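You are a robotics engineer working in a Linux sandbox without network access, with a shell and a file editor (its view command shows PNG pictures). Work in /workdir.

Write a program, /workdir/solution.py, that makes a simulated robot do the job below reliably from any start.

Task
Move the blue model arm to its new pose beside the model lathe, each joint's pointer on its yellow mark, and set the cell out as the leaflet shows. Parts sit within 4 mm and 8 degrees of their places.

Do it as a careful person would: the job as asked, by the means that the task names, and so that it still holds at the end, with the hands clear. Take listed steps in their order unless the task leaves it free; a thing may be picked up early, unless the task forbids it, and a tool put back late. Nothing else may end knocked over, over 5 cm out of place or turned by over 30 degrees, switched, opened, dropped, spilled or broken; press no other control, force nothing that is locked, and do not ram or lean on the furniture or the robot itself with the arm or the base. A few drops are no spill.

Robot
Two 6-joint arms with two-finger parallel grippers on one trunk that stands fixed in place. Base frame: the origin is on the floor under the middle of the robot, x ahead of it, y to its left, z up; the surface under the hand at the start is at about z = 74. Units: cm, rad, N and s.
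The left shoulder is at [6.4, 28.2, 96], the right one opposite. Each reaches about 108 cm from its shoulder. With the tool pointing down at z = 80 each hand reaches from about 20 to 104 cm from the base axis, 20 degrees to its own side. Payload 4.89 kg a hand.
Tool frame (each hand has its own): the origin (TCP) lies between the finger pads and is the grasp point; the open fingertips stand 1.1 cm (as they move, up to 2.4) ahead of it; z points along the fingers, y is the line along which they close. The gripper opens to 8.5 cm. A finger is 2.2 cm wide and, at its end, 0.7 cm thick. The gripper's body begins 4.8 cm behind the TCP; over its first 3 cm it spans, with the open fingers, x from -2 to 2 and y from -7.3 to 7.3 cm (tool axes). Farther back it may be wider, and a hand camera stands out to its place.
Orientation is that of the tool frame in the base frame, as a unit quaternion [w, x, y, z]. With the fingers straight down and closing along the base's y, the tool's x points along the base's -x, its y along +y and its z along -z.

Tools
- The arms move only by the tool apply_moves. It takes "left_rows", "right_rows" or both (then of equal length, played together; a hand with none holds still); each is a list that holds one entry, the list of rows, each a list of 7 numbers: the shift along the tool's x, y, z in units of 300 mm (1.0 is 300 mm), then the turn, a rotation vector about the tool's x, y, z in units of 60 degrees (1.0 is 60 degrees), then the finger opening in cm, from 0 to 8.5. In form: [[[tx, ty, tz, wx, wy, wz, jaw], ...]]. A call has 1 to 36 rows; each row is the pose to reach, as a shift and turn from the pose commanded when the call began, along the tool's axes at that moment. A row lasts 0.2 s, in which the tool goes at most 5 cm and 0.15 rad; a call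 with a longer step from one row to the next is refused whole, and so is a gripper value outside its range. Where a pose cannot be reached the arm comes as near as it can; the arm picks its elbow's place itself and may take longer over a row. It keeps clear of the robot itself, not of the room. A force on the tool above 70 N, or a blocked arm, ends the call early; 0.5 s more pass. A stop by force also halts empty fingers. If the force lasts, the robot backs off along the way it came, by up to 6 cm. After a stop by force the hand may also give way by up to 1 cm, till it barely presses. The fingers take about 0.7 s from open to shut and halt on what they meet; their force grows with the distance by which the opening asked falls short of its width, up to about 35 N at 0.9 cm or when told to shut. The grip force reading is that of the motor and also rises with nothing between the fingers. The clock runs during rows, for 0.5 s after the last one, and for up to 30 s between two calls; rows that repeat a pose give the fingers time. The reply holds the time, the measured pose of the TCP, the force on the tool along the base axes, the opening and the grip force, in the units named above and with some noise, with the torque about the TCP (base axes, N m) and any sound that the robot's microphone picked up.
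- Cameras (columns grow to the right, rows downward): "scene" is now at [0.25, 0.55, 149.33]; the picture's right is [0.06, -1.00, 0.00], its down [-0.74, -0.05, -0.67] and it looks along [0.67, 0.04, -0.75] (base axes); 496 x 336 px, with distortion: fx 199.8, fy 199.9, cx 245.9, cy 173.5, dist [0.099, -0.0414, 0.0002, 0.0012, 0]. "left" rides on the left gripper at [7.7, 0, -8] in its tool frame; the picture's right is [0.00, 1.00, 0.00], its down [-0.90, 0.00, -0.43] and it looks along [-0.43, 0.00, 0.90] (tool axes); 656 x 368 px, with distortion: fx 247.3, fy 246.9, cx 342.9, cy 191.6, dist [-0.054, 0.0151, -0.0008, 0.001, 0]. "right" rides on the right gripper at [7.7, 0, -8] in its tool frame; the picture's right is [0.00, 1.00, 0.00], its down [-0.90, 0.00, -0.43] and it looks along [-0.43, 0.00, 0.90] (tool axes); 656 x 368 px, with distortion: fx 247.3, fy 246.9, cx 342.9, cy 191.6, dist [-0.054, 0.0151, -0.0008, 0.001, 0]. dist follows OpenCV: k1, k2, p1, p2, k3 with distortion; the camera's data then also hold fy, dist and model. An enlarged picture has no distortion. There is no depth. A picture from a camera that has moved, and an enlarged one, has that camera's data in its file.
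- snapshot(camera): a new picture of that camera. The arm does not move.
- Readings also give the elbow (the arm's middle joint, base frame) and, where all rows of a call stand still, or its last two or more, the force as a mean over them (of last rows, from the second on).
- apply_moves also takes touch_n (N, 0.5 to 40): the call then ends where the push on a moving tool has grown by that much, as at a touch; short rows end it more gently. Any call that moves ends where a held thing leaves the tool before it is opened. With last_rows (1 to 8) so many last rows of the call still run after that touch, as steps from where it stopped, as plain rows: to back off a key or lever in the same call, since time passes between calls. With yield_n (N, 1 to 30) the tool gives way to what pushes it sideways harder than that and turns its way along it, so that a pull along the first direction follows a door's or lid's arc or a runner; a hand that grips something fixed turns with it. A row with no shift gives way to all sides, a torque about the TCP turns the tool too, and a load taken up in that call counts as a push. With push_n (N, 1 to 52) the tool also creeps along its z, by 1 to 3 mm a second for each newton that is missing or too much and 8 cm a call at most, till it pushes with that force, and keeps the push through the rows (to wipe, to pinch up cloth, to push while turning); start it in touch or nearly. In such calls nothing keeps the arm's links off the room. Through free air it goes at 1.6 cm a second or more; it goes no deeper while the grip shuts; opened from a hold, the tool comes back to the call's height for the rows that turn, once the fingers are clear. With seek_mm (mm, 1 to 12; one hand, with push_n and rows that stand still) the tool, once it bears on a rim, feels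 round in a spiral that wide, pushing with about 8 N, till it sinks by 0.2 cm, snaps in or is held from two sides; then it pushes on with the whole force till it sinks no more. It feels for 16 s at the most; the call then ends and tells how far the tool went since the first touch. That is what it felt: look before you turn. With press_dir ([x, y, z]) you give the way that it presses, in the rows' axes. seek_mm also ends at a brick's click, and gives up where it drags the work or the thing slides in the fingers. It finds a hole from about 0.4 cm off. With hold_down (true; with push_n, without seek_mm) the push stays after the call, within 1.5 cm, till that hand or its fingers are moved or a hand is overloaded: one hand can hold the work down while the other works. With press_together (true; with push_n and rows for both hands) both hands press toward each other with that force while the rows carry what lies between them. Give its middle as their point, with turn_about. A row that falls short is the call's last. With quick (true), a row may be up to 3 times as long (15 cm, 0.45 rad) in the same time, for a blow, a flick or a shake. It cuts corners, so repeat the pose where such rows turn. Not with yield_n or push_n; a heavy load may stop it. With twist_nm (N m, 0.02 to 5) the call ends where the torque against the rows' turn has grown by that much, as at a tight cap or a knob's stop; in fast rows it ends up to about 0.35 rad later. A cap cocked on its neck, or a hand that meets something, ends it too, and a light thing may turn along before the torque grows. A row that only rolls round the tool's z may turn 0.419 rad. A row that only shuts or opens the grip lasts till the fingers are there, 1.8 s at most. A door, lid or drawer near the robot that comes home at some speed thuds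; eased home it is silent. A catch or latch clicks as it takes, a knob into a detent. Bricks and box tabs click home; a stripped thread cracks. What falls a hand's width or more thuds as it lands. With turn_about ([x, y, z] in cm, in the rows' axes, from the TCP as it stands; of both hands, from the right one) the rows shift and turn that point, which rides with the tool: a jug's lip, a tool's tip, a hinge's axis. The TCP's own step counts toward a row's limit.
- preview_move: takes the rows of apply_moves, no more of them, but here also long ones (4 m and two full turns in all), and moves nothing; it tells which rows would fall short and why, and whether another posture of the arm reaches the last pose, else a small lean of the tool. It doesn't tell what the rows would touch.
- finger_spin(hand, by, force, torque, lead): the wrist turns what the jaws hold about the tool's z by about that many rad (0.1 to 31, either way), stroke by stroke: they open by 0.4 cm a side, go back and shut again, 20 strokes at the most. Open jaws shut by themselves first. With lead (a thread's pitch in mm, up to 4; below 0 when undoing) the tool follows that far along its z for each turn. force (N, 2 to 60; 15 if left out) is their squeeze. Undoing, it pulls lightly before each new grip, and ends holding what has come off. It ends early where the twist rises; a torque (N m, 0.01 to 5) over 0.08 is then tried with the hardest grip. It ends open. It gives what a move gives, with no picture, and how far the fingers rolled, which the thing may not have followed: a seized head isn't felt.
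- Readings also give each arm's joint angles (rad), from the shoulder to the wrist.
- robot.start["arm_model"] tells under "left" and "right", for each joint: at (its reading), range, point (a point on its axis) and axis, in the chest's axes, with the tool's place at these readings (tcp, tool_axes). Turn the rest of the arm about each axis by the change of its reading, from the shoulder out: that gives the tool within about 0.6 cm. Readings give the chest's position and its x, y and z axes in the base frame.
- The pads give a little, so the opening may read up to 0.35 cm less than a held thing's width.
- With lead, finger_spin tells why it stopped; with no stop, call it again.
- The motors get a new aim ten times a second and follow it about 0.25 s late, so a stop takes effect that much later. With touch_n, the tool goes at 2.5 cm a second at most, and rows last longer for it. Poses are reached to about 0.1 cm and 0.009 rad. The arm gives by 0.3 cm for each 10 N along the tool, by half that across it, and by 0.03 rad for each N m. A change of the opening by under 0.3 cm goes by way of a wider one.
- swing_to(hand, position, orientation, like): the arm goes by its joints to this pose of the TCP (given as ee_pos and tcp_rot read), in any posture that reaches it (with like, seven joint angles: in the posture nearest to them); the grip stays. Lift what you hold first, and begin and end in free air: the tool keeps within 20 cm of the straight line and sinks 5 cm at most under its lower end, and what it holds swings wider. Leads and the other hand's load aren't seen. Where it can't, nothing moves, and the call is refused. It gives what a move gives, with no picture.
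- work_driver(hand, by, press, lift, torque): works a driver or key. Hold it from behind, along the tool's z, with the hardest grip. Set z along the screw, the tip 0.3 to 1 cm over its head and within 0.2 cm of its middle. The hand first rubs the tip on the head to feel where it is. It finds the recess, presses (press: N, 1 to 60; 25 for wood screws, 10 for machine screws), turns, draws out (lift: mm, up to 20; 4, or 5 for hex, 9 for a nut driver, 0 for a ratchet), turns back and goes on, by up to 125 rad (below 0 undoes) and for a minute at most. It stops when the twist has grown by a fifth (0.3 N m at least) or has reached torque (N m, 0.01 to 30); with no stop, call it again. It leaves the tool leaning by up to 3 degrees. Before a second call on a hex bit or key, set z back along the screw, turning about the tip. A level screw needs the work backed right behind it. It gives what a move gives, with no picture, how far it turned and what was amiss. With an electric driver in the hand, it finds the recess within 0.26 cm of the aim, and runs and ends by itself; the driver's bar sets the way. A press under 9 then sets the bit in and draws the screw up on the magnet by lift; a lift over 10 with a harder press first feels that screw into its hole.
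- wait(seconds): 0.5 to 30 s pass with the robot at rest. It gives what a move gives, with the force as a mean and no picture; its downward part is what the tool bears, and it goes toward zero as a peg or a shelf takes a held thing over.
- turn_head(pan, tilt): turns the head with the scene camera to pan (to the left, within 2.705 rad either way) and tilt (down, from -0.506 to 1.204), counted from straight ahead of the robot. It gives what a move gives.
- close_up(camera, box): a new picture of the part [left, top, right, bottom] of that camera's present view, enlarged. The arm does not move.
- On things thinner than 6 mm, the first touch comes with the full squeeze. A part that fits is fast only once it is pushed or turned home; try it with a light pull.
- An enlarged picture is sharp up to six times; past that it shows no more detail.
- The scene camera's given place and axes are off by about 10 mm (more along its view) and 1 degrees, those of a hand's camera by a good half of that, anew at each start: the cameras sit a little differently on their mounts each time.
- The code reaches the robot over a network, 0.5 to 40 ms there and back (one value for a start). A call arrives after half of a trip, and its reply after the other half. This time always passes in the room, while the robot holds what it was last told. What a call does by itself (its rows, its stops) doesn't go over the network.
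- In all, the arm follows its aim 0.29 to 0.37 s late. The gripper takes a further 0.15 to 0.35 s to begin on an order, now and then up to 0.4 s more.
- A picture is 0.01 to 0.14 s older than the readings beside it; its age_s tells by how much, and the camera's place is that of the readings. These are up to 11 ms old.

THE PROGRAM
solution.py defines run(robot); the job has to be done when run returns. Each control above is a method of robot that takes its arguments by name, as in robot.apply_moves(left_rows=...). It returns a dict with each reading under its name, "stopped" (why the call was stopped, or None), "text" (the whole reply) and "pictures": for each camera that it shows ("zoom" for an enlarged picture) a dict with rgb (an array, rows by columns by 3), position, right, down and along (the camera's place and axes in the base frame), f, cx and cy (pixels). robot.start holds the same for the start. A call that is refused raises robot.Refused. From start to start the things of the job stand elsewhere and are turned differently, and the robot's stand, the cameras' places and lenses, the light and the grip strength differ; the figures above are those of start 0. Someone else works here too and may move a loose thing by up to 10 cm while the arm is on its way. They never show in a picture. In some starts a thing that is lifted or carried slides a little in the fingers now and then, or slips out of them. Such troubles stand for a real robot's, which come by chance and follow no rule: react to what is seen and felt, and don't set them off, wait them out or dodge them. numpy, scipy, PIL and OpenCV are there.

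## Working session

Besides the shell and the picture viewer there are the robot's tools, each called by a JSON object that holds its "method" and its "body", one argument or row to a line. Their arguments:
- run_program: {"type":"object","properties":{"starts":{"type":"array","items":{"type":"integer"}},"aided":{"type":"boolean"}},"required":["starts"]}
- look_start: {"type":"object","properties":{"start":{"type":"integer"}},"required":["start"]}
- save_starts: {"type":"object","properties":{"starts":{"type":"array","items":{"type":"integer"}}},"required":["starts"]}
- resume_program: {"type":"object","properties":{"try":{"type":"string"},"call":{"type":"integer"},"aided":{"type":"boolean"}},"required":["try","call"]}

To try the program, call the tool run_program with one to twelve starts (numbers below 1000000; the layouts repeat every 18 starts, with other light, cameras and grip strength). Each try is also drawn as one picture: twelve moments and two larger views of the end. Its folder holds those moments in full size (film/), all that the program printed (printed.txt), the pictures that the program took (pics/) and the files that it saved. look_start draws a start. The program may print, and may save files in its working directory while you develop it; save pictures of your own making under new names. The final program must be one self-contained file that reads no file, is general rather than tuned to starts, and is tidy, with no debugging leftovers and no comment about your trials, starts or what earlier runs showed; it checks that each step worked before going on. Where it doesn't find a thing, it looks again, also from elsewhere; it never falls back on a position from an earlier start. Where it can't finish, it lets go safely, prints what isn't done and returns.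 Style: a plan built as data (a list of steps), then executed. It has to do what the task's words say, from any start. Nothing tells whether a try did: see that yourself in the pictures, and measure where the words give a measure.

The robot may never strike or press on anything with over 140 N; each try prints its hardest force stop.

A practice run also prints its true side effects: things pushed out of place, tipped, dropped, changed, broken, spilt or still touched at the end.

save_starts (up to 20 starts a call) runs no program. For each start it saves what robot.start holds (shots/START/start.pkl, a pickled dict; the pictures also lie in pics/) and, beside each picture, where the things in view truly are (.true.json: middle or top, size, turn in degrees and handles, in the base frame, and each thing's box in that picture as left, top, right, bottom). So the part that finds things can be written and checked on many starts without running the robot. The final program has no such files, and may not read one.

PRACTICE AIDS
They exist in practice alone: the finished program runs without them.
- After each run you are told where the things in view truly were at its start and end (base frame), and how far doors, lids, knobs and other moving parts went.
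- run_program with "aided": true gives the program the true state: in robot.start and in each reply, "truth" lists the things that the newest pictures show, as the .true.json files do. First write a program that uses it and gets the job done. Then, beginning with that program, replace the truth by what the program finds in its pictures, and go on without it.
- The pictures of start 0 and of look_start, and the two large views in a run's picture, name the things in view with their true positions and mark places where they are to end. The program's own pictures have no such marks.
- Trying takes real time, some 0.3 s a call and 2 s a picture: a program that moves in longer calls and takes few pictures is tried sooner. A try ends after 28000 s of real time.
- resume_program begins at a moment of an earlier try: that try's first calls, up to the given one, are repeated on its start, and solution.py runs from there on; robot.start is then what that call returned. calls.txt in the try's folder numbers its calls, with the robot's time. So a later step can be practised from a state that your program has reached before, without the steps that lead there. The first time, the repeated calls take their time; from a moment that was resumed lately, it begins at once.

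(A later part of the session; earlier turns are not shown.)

View /tmp/m.png

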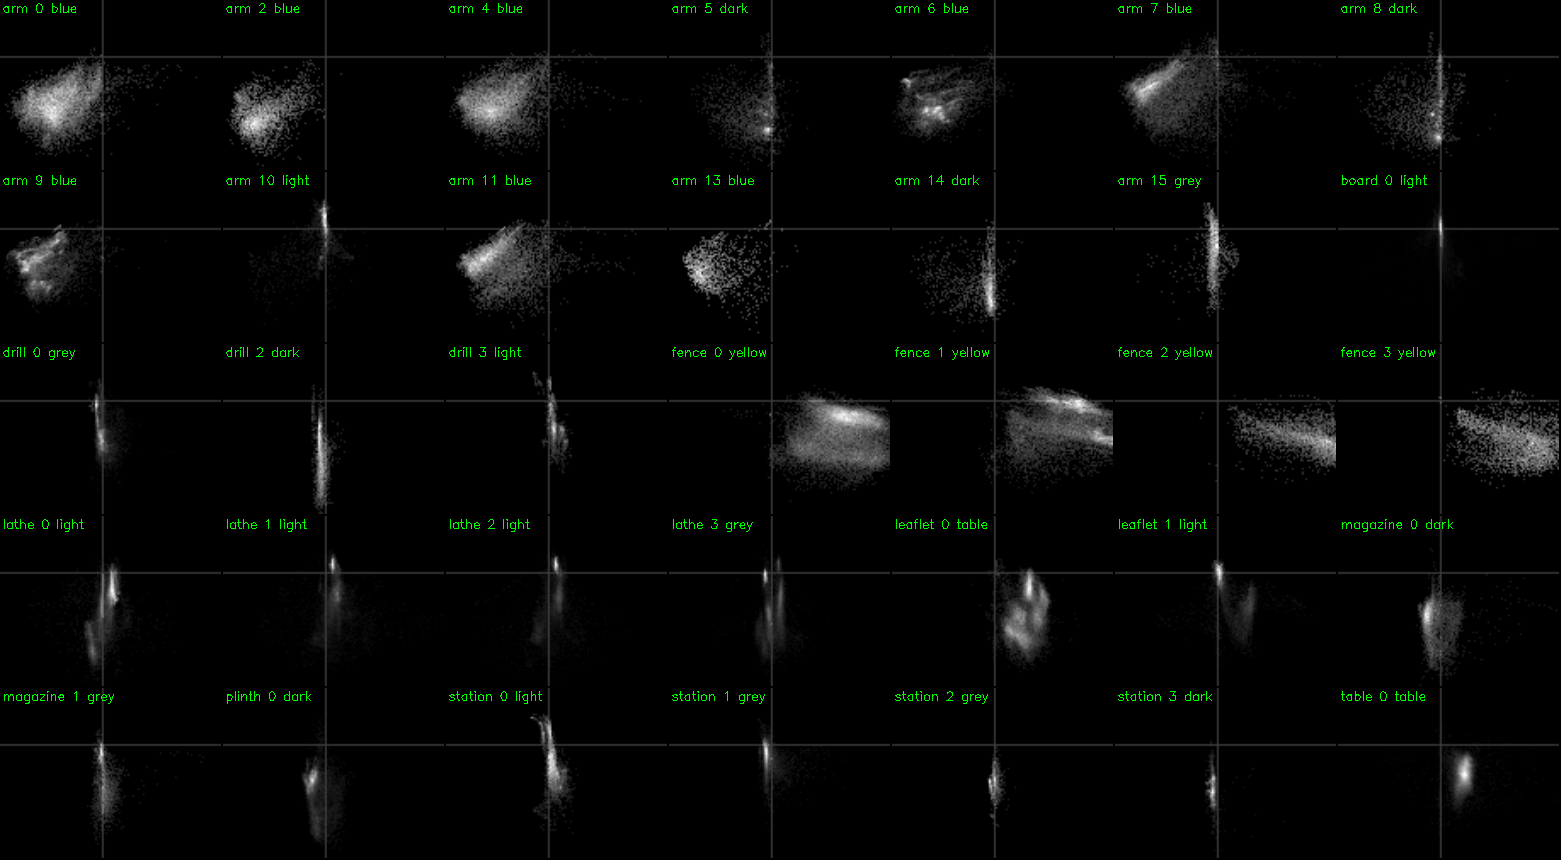

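```bash
cd /workdir; ls; ls dev runs; cat dev/p1_geometry.py dev/p2_solids.py
```

```text
__pycache__
build.sh
dev
pics
runs
shots
solution.py
start0
dev:
fitcore.py
load.py
mont.py
p1_geometry.py
p2_solids.py
p3_models.py
p4_robot.py
p5_vision.py
p7_cell.py
rect.py
tail.py
x1.py
x2.py
x2lib.py
x3.py
xlib.py
zm.py

runs:
002_start0
003_start0
004_start0
005_start0
006_start0
007_start0
008_start0
009_start0
010_start0
011_start0
012_start0
012_start5
013_start19
013_start20
013_start21
013_start24
013_start25
013_start27
013_start29
013_start30
013_start32
013_start35
"""Set out the model cell as its leaflet shows.

Lengths are in cm, angles in degrees, and poses are 4 x 4 matrices.  A part's
own frame has its origin under the middle of its foot and its front toward -y.
"""
import itertools
from dataclasses import dataclass, field, replace
from functools import cached_property

import cv2
import numpy as np
from scipy import ndimage
from scipy.spatial.distance import cdist
from scipy.spatial.transform import Rotation


class Trouble(Exception):
    """A step did not work; the message says what was seen or felt."""


# ---------------------------------------------------------------- poses

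def shift(x=0.0, y=0.0, z=0.0):
    pose = np.eye(4)
    pose[:3, 3] = x, y, z
    return pose


def turn(axis, degrees):
    i, j = {"x": (1, 2), "y": (2, 0), "z": (0, 1)}[axis]
    c, s = np.cos(np.radians(degrees)), np.sin(np.radians(degrees))
    pose = np.eye(4)
    pose[i, i], pose[i, j], pose[j, i], pose[j, j] = c, -s, s, c
    return pose


def tool_down(yaw):
    """The tool with its fingers straight down; at yaw 0 its camera is on the -x side."""
    return turn("z", yaw) @ np.diag([-1.0, 1, -1, 1])


def nudge(step):
    """The pose of a shift (three numbers) and a rotation vector (three more)."""
    pose = shift(*step[:3])
    pose[:3, :3] = cv2.Rodrigues(np.radians(np.asarray(step[3:6], float)))[0]
    return pose


def step_of(pose):
    """The reverse of nudge."""
    return np.r_[pose[:3, 3], Rotation.from_matrix(pose[:3, :3]).as_rotvec(degrees=True)]


def inverse(pose):
    back = np.eye(4)
    back[:3, :3] = pose[:3, :3].T
    back[:3, 3] = -pose[:3, :3].T @ pose[:3, 3]
    return back


def carry(pose, points):
    """Points of a frame, or of each of many frames, in the frame that it stands in."""
    return np.asarray(points, float) @ pose[..., :3, :3].swapaxes(-1, -2) + pose[..., None, :3, 3]


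def apart(one, other):
    """The distance and the angle between two poses."""
    step = step_of(inverse(one) @ other)
    return norm(step[:3]), norm(step[3:])


def heading(pose):
    return np.degrees(np.arctan2(pose[1, 0], pose[0, 0]))


def lean(pose):
    return np.degrees(np.arccos(np.clip(pose[2, 2], -1, 1)))


def wrap(degrees):
    return (degrees + 180.0) % 360.0 - 180.0


def norm(vectors):
    return np.sqrt(dot(vectors, vectors))


def dot(one, other):
    return np.einsum("...i,...i", one, other)


def spread(low, high, pitch):
    """The middles of equal pieces, about pitch long, between low and high."""
    count = max(1, int(round(abs(high - low) / pitch)))
    return low + (high - low) * (np.arange(count) + 0.5) / count


def grid(*ticks):
    return np.stack(np.meshgrid(*ticks, indexing="ij"), -1).reshape(-1, len(ticks))


# ---------------------------------------------------------------- solids

@dataclass(eq=False)
class Solid:
    """A box, or a cylinder round its own z, on one link of a thing."""
    colour: str
    pose: np.ndarray
    half: np.ndarray
    round: bool
    link: int = 0
    sharp: bool = True      # whether its edges show in pictures where they are modelled
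    taper: tuple = (0, 0)   # by what part a box's x and y shrink from its middle to its top

    def edges(self, eye, pitch):
        """Points on the edges and on the outline seen from eye, and points a little further on."""
        marks = []
        if self.round:
            radius, _, half = self.half
            for a, z in grid(spread(0, 2 * np.pi, min(pitch / radius, 0.6)), [-half, half]):
                marks.append([radius * np.cos(a), radius * np.sin(a), z, -np.sin(a), np.cos(a), 0])
            x, y, _ = carry(inverse(self.pose), [eye])[0]
            if np.hypot(x, y) > 1.5 * radius:
                sides = np.arctan2(y, x) + np.arccos(radius / np.hypot(x, y)) * np.array([-1, 1])
                for a, z in grid(sides, spread(-half, half, pitch)):
                    marks.append([radius * np.cos(a), radius * np.sin(a), z, 0, 0, 1])
        else:
            for axis in np.flatnonzero(self.half > 0.2):
                along = spread(0.1 - self.half[axis], self.half[axis] - 0.1, pitch)
                sides = [along if i == axis else [-h, h] for i, h in enumerate(self.half)]
                marks += [[*point, *np.eye(3)[axis]] for point in grid(*sides)]
        marks = np.array(marks)
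        pairs = np.stack([marks[:, :3], marks[:, :3] + 0.01 * marks[:, 3:]], 1)
        pairs[..., :2] *= 1 - pairs[..., 2:] / self.half[2] * self.taper
        return carry(self.pose, pairs)

    def skin(self, pitch):
        """Points all over the surface."""
        points = grid(*[np.linspace(-h, h, int(np.ceil(2 * h / pitch)) + 1) for h in self.half])
        points = points[(np.abs(points) >= self.half - 1e-9).any(1)]
        if self.round:
            flat = points[:, :2]
            flat *= (np.abs(flat).max(1) / np.maximum(norm(flat), 1e-9))[:, None]
        return carry(self.pose, points)


def bounds(span):
    """A span is a pair of bounds, or a width about zero."""
    return (-span / 2, span / 2) if np.isscalar(span) else span


def box(colour, xs, ys, zs, frame=np.eye(4), **more):
    low, high = np.array([bounds(xs), bounds(ys), bounds(zs)], float).T
    return Solid(colour, frame @ shift(*(low + high) / 2), (high - low) / 2, False, **more)


def rod(colour, radius, axis, span, at=(0, 0, 0), **more):
    low, high = bounds(span)
    onto = {"x": turn("y", 90), "y": turn("x", -90), "z": np.eye(4)}[axis]
    pose = shift(*at) @ onto @ shift(z=(low + high) / 2)
    return Solid(colour, pose, np.array([radius, radius, (high - low) / 2]), True, **more)


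class Body:
    """Solids, each standing where its link does."""

    def __init__(self, solids, links):
        poses = np.array([links[solid.link] @ solid.pose for solid in solids])
        self.back = np.linalg.inv(poses)
        self.half = np.array([solid.half for solid in solids])[:, None]
        self.round = np.array([solid.round for solid in solids])[:, None]
        self.taper = np.array([solid.taper for solid in solids])[:, None]
        reach = (np.abs(poses[:, :3, :3]) @ self.half.swapaxes(1, 2))[..., 0]
        self.low, self.high = (poses[:, :3, 3] - reach).min(0), (poses[:, :3, 3] + reach).max(0)
        self.middle, self.radius = (self.low + self.high) / 2, norm(self.high - self.low) / 2

    def clearance(self, centres, radii, enough):
        """The least distance from any of the balls to the body, up to enough."""
        near = norm(centres - np.clip(centres, self.low, self.high)) - radii < enough
        if not near.any():
            return enough
        local = carry(self.back, centres[near])
        out = np.abs(local) - self.half
        out[..., 0] = np.where(self.round, norm(local[..., :2]) - self.half[..., 0], out[..., 0])
        out[..., 1] = np.where(self.round, out[..., 0].clip(max=0), out[..., 1])
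        distance = norm(out.clip(min=0)) + out.max(-1).clip(max=0)
        return min(enough, (distance - radii[near]).min())

    def entries(self, eye, points, swell=0.0):
        """For each solid, the part of the way from eye to each point at which it is met; else inf."""
        origin = carry(self.back, [eye])
        way = carry(self.back, points) - origin + 1e-9
        half = self.half.copy()
        half[..., :2] *= 1 - self.taper
        half = np.maximum(half + swell, 1e-3)
        one, other = (-half - origin) / way, (half - origin) / way
        first, last = np.minimum(one, other), np.maximum(one, other)
        a, b = dot(way[..., :2], way[..., :2]), dot(way[..., :2], origin[..., :2])
        square = b * b - a * (dot(origin[..., :2], origin[..., :2]) - half[..., 0] ** 2)
        root = np.sqrt(square.clip(min=0))
        first = np.maximum(first.max(-1), np.where(self.round, (-b - root) / a, -np.inf))
        last = np.minimum(last.min(-1), np.where(self.round, (-b + root) / a, np.inf))
        return np.where((first < last) & (last > 0), first, np.inf)

    def hides(self, eye, points, swell):
        return self.entries(eye, points, swell).min(0) < 1
```

```bash
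cd /workdir; cat dev/p3_models.py dev/p4_robot.py
```

```text
# ---------------------------------------------------------------- the things of the cell

JOINTS = ("turret", "shoulder", "elbow", "wrist")
DETENT = 15.0
PEG_HEIGHT = 1.1


def arm_links(angles):
    """The poses of the model arm's five links in the frame of its base."""
    turret = turn("z", angles[0])
    upper = turret @ shift(z=6.0) @ turn("y", angles[1])
    fore = upper @ shift(z=10.5) @ turn("y", angles[2])
    hand = fore @ shift(x=9.5) @ turn("y", angles[3])
    return np.array([np.eye(4), turret, upper, fore, hand])


@dataclass(eq=False)
class Grasp:
    tool: np.ndarray        # the tool's pose on the link
    width: float
    opening: float
    link: int = 0
    merit: float = 0.0      # how many cm of clearance it is worth over the other grasps


@dataclass(eq=False)
class Model:
    name: str
    solids: list
    foot: tuple = (0, 0)    # its size in x and y
    places: tuple = ()      # where it belongs on the board
    grasps: list = field(default_factory=list)
    alike: int = 1          # in how many turns about z its outline is much the same
    same: int = 1           # in how many it is quite the same


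@dataclass(eq=False, frozen=True)
class Thing:
    model: Model
    pose: np.ndarray
    angles: tuple = (0, 0, 0, 0)

    @cached_property
    def links(self):
        return self.pose @ arm_links(self.angles)

    @cached_property
    def body(self):
        return Body(self.model.solids, self.links)

    def skin(self, pitch):
        return np.vstack([carry(self.links[s.link], s.skin(pitch)) for s in self.model.solids])


def top_grasps(height, width, opening, yaws, along=(0,), tilts=(0,), merit=0.0):
    """Grasps from above, also off the middle and leaning about the line of closing."""
    return [Grasp(shift(z=height) @ turn("z", yaw) @ shift(x=x) @ turn("y", tilt) @ tool_down(0),
                  width, opening, merit=merit - abs(x) / 3 - abs(tilt) / 30)
            for yaw in yaws for x in along for tilt in tilts]


def limb_grasps(link, point, tilts, width, opening):
    """Grasps across a link of the model arm; the first of the tilts is the best."""
    return [Grasp(shift(*point) @ turn("y", tilt) @ tool_down(yaw), width, opening, link,
                  merit=-abs(tilt - tilts[0]) / 40)
            for tilt in tilts for yaw in (180, 0)]


PLINTH = Model("plinth", [
    box("dark", 5.6, 5.6, (0, 2.2)),
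    rod("grey", 0.37, "z", (2.2, 3.3), (-1.5, 0, 0), sharp=False),
    rod("grey", 0.22, "z", (2.2, 3.3), (1.5, 0, 0), sharp=False),
    box("light", 0.5, (-2.78, -2.35), (2.2, 2.22), sharp=False),
], (5.6, 5.6), [(7.5, -8.5)], top_grasps(2.3, 5.6, 7.6, (0, 90, 180, 270), tilts=(0, -15, 15)), alike=4)

ARM = Model("arm", [
    rod("blue", 2.8, "z", (0, 2.2)),
    box("light", 0.6, (-2.82, -2.7), (0.5, 1.1), sharp=False),
    rod("blue", 1.95, "z", (2.2, 3.2), link=1),
    box("blue", 2.4, 2.65, (3.2, 6), link=1, sharp=False),
    rod("blue", 2.1, "y", 3.0, link=2),
    rod("dark", 1.28, "y", 3.6, link=2),
    box("blue", 2.2, 2.0, (0, 10.5), link=2, taper=(0.135, 0)),
    rod("blue", 1.78, "y", 2.6, link=3),
    rod("dark", 0.98, "y", 3.2, link=3),
    box("blue", 1.58, 1.6, (0, 9.5), turn("y", 90), link=3, taper=(0.175, 0)),
    box("light", (-3.6, 0), 1.4, 1.85, link=3),
    rod("blue", 1.4, "y", 1.9, link=4),
    rod("dark", 0.66, "y", 2.5, link=4),
    rod("blue", 0.65, "x", (0, 2.7), link=4),
    rod("dark", 0.78, "x", (2.7, 3.9), link=4),
    rod("grey", 1.08, "x", (3.9, 4.3), link=4),
], (5.6, 5.6), [(7.5, -8.5)])

STATION = Model("station", [
    box("light", 4.8, 6.4, (0, 5.84)),
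    box("grey", 5.0, 6.6, (5.84, 6.0)),
    box("grey", 3.8, (-3.22, -3.2), (0.9, 4.2), sharp=False),
    box("dark", (-1.16, 0.18), 5.16, (6.0, 6.38)),
    rod("light", 0.88, "z", (6.0, 6.28), (1.3, 1.23, 0)),
    box("orange", (1.43, 1.7), (-3.1, -1.6), (6.0, 7.8)),
], (4.8, 6.4), [(15, -2.5)],
    top_grasps(5.2, 5.0, 7.0, (90, 270), tilts=(0, -20, 20))
    + top_grasps(5.2, 6.6, 8.5, (0, 180), tilts=(0, -20, 20), merit=-0.5), alike=2)

DRILL = Model("drill", [
    box("grey", 5.4, 10, (0, 16.5)),
    box("orange", (-1.4, 1.0), (-5.02, -5), (8.4, 12), sharp=False),
    box("dark", (-2.72, -2.7), 8.6, (7.6, 12.5), sharp=False),
    box("light", (-2.72, -2.7), 9.2, (1.3, 5.8), sharp=False),
], (5.4, 10), [(16.5, 8.8)], top_grasps(14.3, 5.4, 7.6, (90, 270), tilts=(0, -15, 15)), alike=2)

MAGAZINE = Model("magazine", [
    box("dark", 4, 4, (0, 1.2)),
    rod("grey", 0.87, "z", (1.2, 5.8)),
    *[rod("grey", 0.18, "z", (1.2, 7), (x, y, 0)) for x in (-0.89, 0.89) for y in (-0.89, 0.89)],
    *[rod("black", 0.42, "z", (1.2, 1.21), (0, y, 0), sharp=False) for y in (-1.1, 1.1)],
], (4, 4), [(-2, -10.5)], top_grasps(5.2, 2.1, 4.4, (0, 90, 180, 270), tilts=(0, -20, 20)), alike=4, same=2)

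FENCE = Model("fence", [
    box("yellow", 2.2, 10, (0, 0.95)),
    box("yellow", 0.6, 10, (8.4, 10)),
    box("yellow", 0.6, (-5, -4.44), (0.95, 8.4)),
    box("yellow", 0.6, (4.44, 5), (0.95, 8.4)),
], (2.2, 10), [(20.5, -8), (-19.37, -8)],
    top_grasps(9.8, 0.6, 3.0, (90, 270), along=(0, -2, 2), tilts=(0, -20, 20)), alike=2, same=2)

PARTS = (DRILL, ARM, FENCE, FENCE, STATION, PLINTH, MAGAZINE)

# What is fixed stands in the board's frame, whose origin is the middle of its top.
BOARD = Model("board", [box("light", 44, 30, (-1.2, 0))])
BOARD_HEIGHT = 75.2
PARKED, PARKED_RADIUS = (-10.5, -8), 3.03
UNSEEN = Model("unseen", [box("table", 140, (-21, 50), (0, 18))])
TABLE = Model("table", [box("table", 140, (-21, 50), (-4, -1.2))])
LATHE = Model("lathe", [
    box("light", (-20, 10), (5.1, 14.8), (0, 6.6)),
    box("light", (-20, -9.2), (5.0, 14.8), (6.6, 14.3)),
    box("light", (0.4, 10), (5.0, 14.8), (6.6, 14.3)),
    box("grey", (-9.2, 0.4), (8.3, 14.8), (6.6, 14.3)),
])
LEAFLET = Model("leaflet", [
    box("table", 46, (20, 44), (-1.2, 9.8)),
    box("light", 42, (0, 1), (0, 33), shift(0, 22, 9.8) @ turn("x", -36)),
])


# ---------------------------------------------------------------- the robot's arms

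SIDES = {"left": 1, "right": -1}
SHOULDER = np.array([6.0, 42.0, 96.0])
UPPER_ARM, FOREARM, WRIST_ASIDE, WRIST_AHEAD, WRIST_TO_TCP = 42.5, 39.2, 13.4, 10.0, 24.2
JOINT_RANGES = np.array([[-170, -95, 18, -66, 20, -175], [170, 112, 164, 273, 160, 175]])
ROWS_PER_CALL, REST_ROWS = 36, 3
FREE, CARRYING, GENTLE = (3.8, 7.8), (2.6, 6.0), (1.0, 3.5)   # cm and degrees per row at the most


def posture(side, tools):
    """For each tool pose the six joint angles, and the places of the joints along the arm."""
    mirror = np.array([1, SIDES[side], 1])
    x, z = tools[:, :3, 0] * mirror, tools[:, :3, 2] * mirror
    wrist = tools[:, :3, 3] * mirror - WRIST_TO_TCP * z - SHOULDER
    pan = np.arctan2(wrist[:, 1], wrist[:, 0]) + np.arcsin((WRIST_ASIDE / norm(wrist[:, :2])).clip(max=1))
    ahead = np.c_[np.cos(pan), np.sin(pan), 0 * pan]
    aside = np.c_[-np.sin(pan), np.cos(pan), 0 * pan]
    axis = np.cross(z, aside)
    axis /= norm(axis)[:, None]
    end = wrist - WRIST_AHEAD * axis + WRIST_ASIDE * aside
    bend = np.arccos(((dot(end, end) - UPPER_ARM ** 2 - FOREARM ** 2) / (2 * UPPER_ARM * FOREARM)).clip(-1, 1))
    lift = (np.arctan2(dot(end, ahead), end[:, 2])
            - np.arctan2(FOREARM * np.sin(bend), UPPER_ARM + FOREARM * np.cos(bend)))
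    elbow = UPPER_ARM * (np.sin(lift)[:, None] * ahead + np.cos(lift)[:, None] * [0, 0, 1])
    angles = np.c_[-pan, lift, bend, lift + bend + np.pi / 2 - np.arctan2(dot(axis, ahead), axis[:, 2]),
                   np.arccos(-dot(z, aside)), np.arctan2(dot(np.cross(axis, x), z), -dot(axis, x))]
    inward = WRIST_ASIDE * aside
    joints = np.stack([-inward, elbow - inward, elbow, end, end - inward, wrist], 1)
    return np.degrees(angles), (joints + SHOULDER) * mirror


def ease(side, tools):
    """How many degrees the joints keep from their ends on a way; below zero if it cannot be gone."""
    angles = posture(side, tools)[0]
    if np.abs(np.diff(angles[:, 5])).max(initial=0) > 180:
        return -180.0
    return min((angles - JOINT_RANGES[0]).min(), (JOINT_RANGES[1] - angles).min())


def gripper_balls(gap):
    """Balls (x, y, z, radius) that enclose the gripper, in the tool's frame."""
    tip = 5.715 * np.sqrt(1 - (0.655 - (8.5 - gap) / 11.43) ** 2) - 3.22
    finger = [(x, gap / 2 + 0.55, tip - z, 0.6) for x in (-0.55, 0.55) for z in (0.55, 1.6, 2.7)]
    finger += [(0, gap / 2 + 1.25, tip - 4.0, 1.25), (0, gap / 3 + 3.0, -4.7, 1.6),
               (0, gap / 6 + 4.3, -7.5, 1.9), (0, 1.8, -6.8, 2.0)]
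    rest = [(0, 0, z, 3.9) for z in (-11, -14.5, -18, -21)]
    rest += [(-4.4, 0, -10.2, 2.7), (8.6, 0, -10, 2.4), (5.5, 0, -12.5, 2.2)]
    return np.array(finger + [(x, -y, z, r) for x, y, z, r in finger] + rest)


def arm_balls(side, tools, gap):
    """The middles of balls that enclose a whole arm at each of the tool poses, and their radii."""
    joints = posture(side, tools)[1]
    gripper = gripper_balls(gap)
    middles, radii = [carry(tools, gripper[:, :3])], list(gripper[:, 3])
    for i, (count, radius) in enumerate([(7, 6.8), (2, 7.0), (7, 5.5), (3, 5.6), (2, 5.4)]):
        parts = np.linspace(0, 1, count + 1)[1:, None]
        middles.append(joints[:, i, None] + parts * (joints[:, i + 1] - joints[:, i])[:, None])
        radii += [radius] * count
    return np.concatenate(middles, 1), np.array(radii)


def straight(side, start, end):
    """The way between two tool poses, turning as the wrist can: poses for the parts of it gone."""
    tools = np.array([start, end])
    angles = posture(side, tools)[0]
    swing = np.cross([0, 0, -1], tools[:, :3, 2])
    swing *= (np.arccos(-tools[:, 2, 2].clip(-1, 1)) / np.maximum(norm(swing), 1e-9))[:, None]
    upright = Rotation.from_rotvec(-swing).as_matrix() @ tools[:, :3, :3]
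    about = SIDES[side] * (angles[:, 5] - angles[:, 0])
    yaw = about + wrap(np.degrees(np.arctan2(-upright[:, 0, 1], upright[:, 1, 1])) - about)
    ends = np.c_[tools[:, :3, 3], swing, np.radians(yaw)]

    def way(parts):
        at = ends[0] + np.outer(parts, ends[1] - ends[0])
        poses = np.tile(np.eye(4), (len(at), 1, 1))
        poses[:, :3, :3] = (Rotation.from_rotvec(at[:, 3:6]) * Rotation.from_rotvec(at[:, 6:] * [0, 0, 1])).as_matrix()
        poses[:, :3, 3] = at[:, :3]
        return poses @ tool_down(0)
    return way


def extent(way):
    """The length and the turn that a way would have if it went at its greatest rates throughout."""
    poses = way(np.linspace(0, 1, 9))
    cosines = ((poses[:-1, :3, :3] * poses[1:, :3, :3]).sum((1, 2)) - 1) / 2
    return 8 * np.array([norm(np.diff(poses[:, :3, 3], axis=0)).max(), np.degrees(np.arccos(cosines.clip(-1, 1))).max()])


def stations(way):
    """Poses along a way, close enough together to check it by."""
    return way(np.linspace(0, 1, 2 + int((extent(way) / (1.2, 5.0)).max())))


class Link:
    """The line to the robot; it keeps the newest readings."""

    def __init__(self, robot):
        self.robot = robot
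        self.readings = dict(robot.start)

    def call(self, control, **arguments):
        try:
            reply = getattr(self.robot, control)(**arguments)
        except self.robot.Refused as refusal:
            raise Trouble(f"{control} was refused: {refusal}") from None
        self.readings.update(reply)
        return reply


class Hand:
    """One of the robot's hands.  Rows count from the commanded pose, which aim keeps track of."""

    def __init__(self, link, side):
        self.link, self.side = link, side
        self.aim = self.pose
        self.opening = min(self.gap, 8.5)

    @property
    def pose(self):
        w, x, y, z = self.link.readings[self.side + "_tcp_rot"]
        pose = shift(*self.link.readings[self.side + "_ee_pos"])
        pose[:3, :3] = Rotation.from_quat([x, y, z, w]).as_matrix()
        return pose

    @property
    def gap(self):
        return self.link.readings[self.side + "_finger_gap"]

    @property
    def force(self):
        return np.array(self.link.readings[self.side + "_force"], float)

    def balls(self):
        middles, radii = arm_balls(self.side, self.pose[None], self.gap)
        return middles[0], radii

    def send(self, poses, **options):
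        """Run one row for each pose; tell whether all of them ran."""
        back = inverse(self.aim)
        rows = [[*(step_of(back @ pose) / np.repeat([30, 60], 3)).tolist(), float(self.opening)] for pose in poses]
        stopped = self.link.call("apply_moves", **{self.side + "_rows": [rows]}, **options)["stopped"]
        distance, angle = apart(poses[-1], self.pose)
        if stopped or "push_n" in options or distance > 1.5 or angle > 5:
            self.aim = self.pose
            return not stopped and "push_n" in options
        self.aim = poses[-1]
        if norm(self.force) < 8 and self.opening > 0:
            self.aim = self.aim @ nudge(0.15 * step_of(inverse(self.aim) @ self.pose))
        return True

    def glide(self, way, pace, settle=True, **options):
        """Go along a way, starting and stopping softly; tell whether its end was reached."""
        size = extent(way)
        count = int(np.ceil(1.5 * (size / pace).max())) + 1
        if count > ROWS_PER_CALL - REST_ROWS or size[1] > 170:
            return (self.glide(lambda parts: way(parts / 2), pace, False, **options)
                    and self.glide(lambda parts: way(0.5 + parts / 2), pace, settle, **options))
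        parts = np.r_[np.arange(1, count + 1) / count, np.ones(REST_ROWS if settle else 0)]
        return self.send(way(parts * parts * (3 - 2 * parts)), **options)

    def go(self, *poses, pace=GENTLE, **options):
        for pose in poses:
            if not self.glide(straight(self.side, self.aim, pose), pace, pose is poses[-1], **options):
                raise Trouble(f"the {self.side} hand was stopped on its way")

    def set_fingers(self, opening):
        self.opening = opening
        self.send([self.aim] * 6)
```

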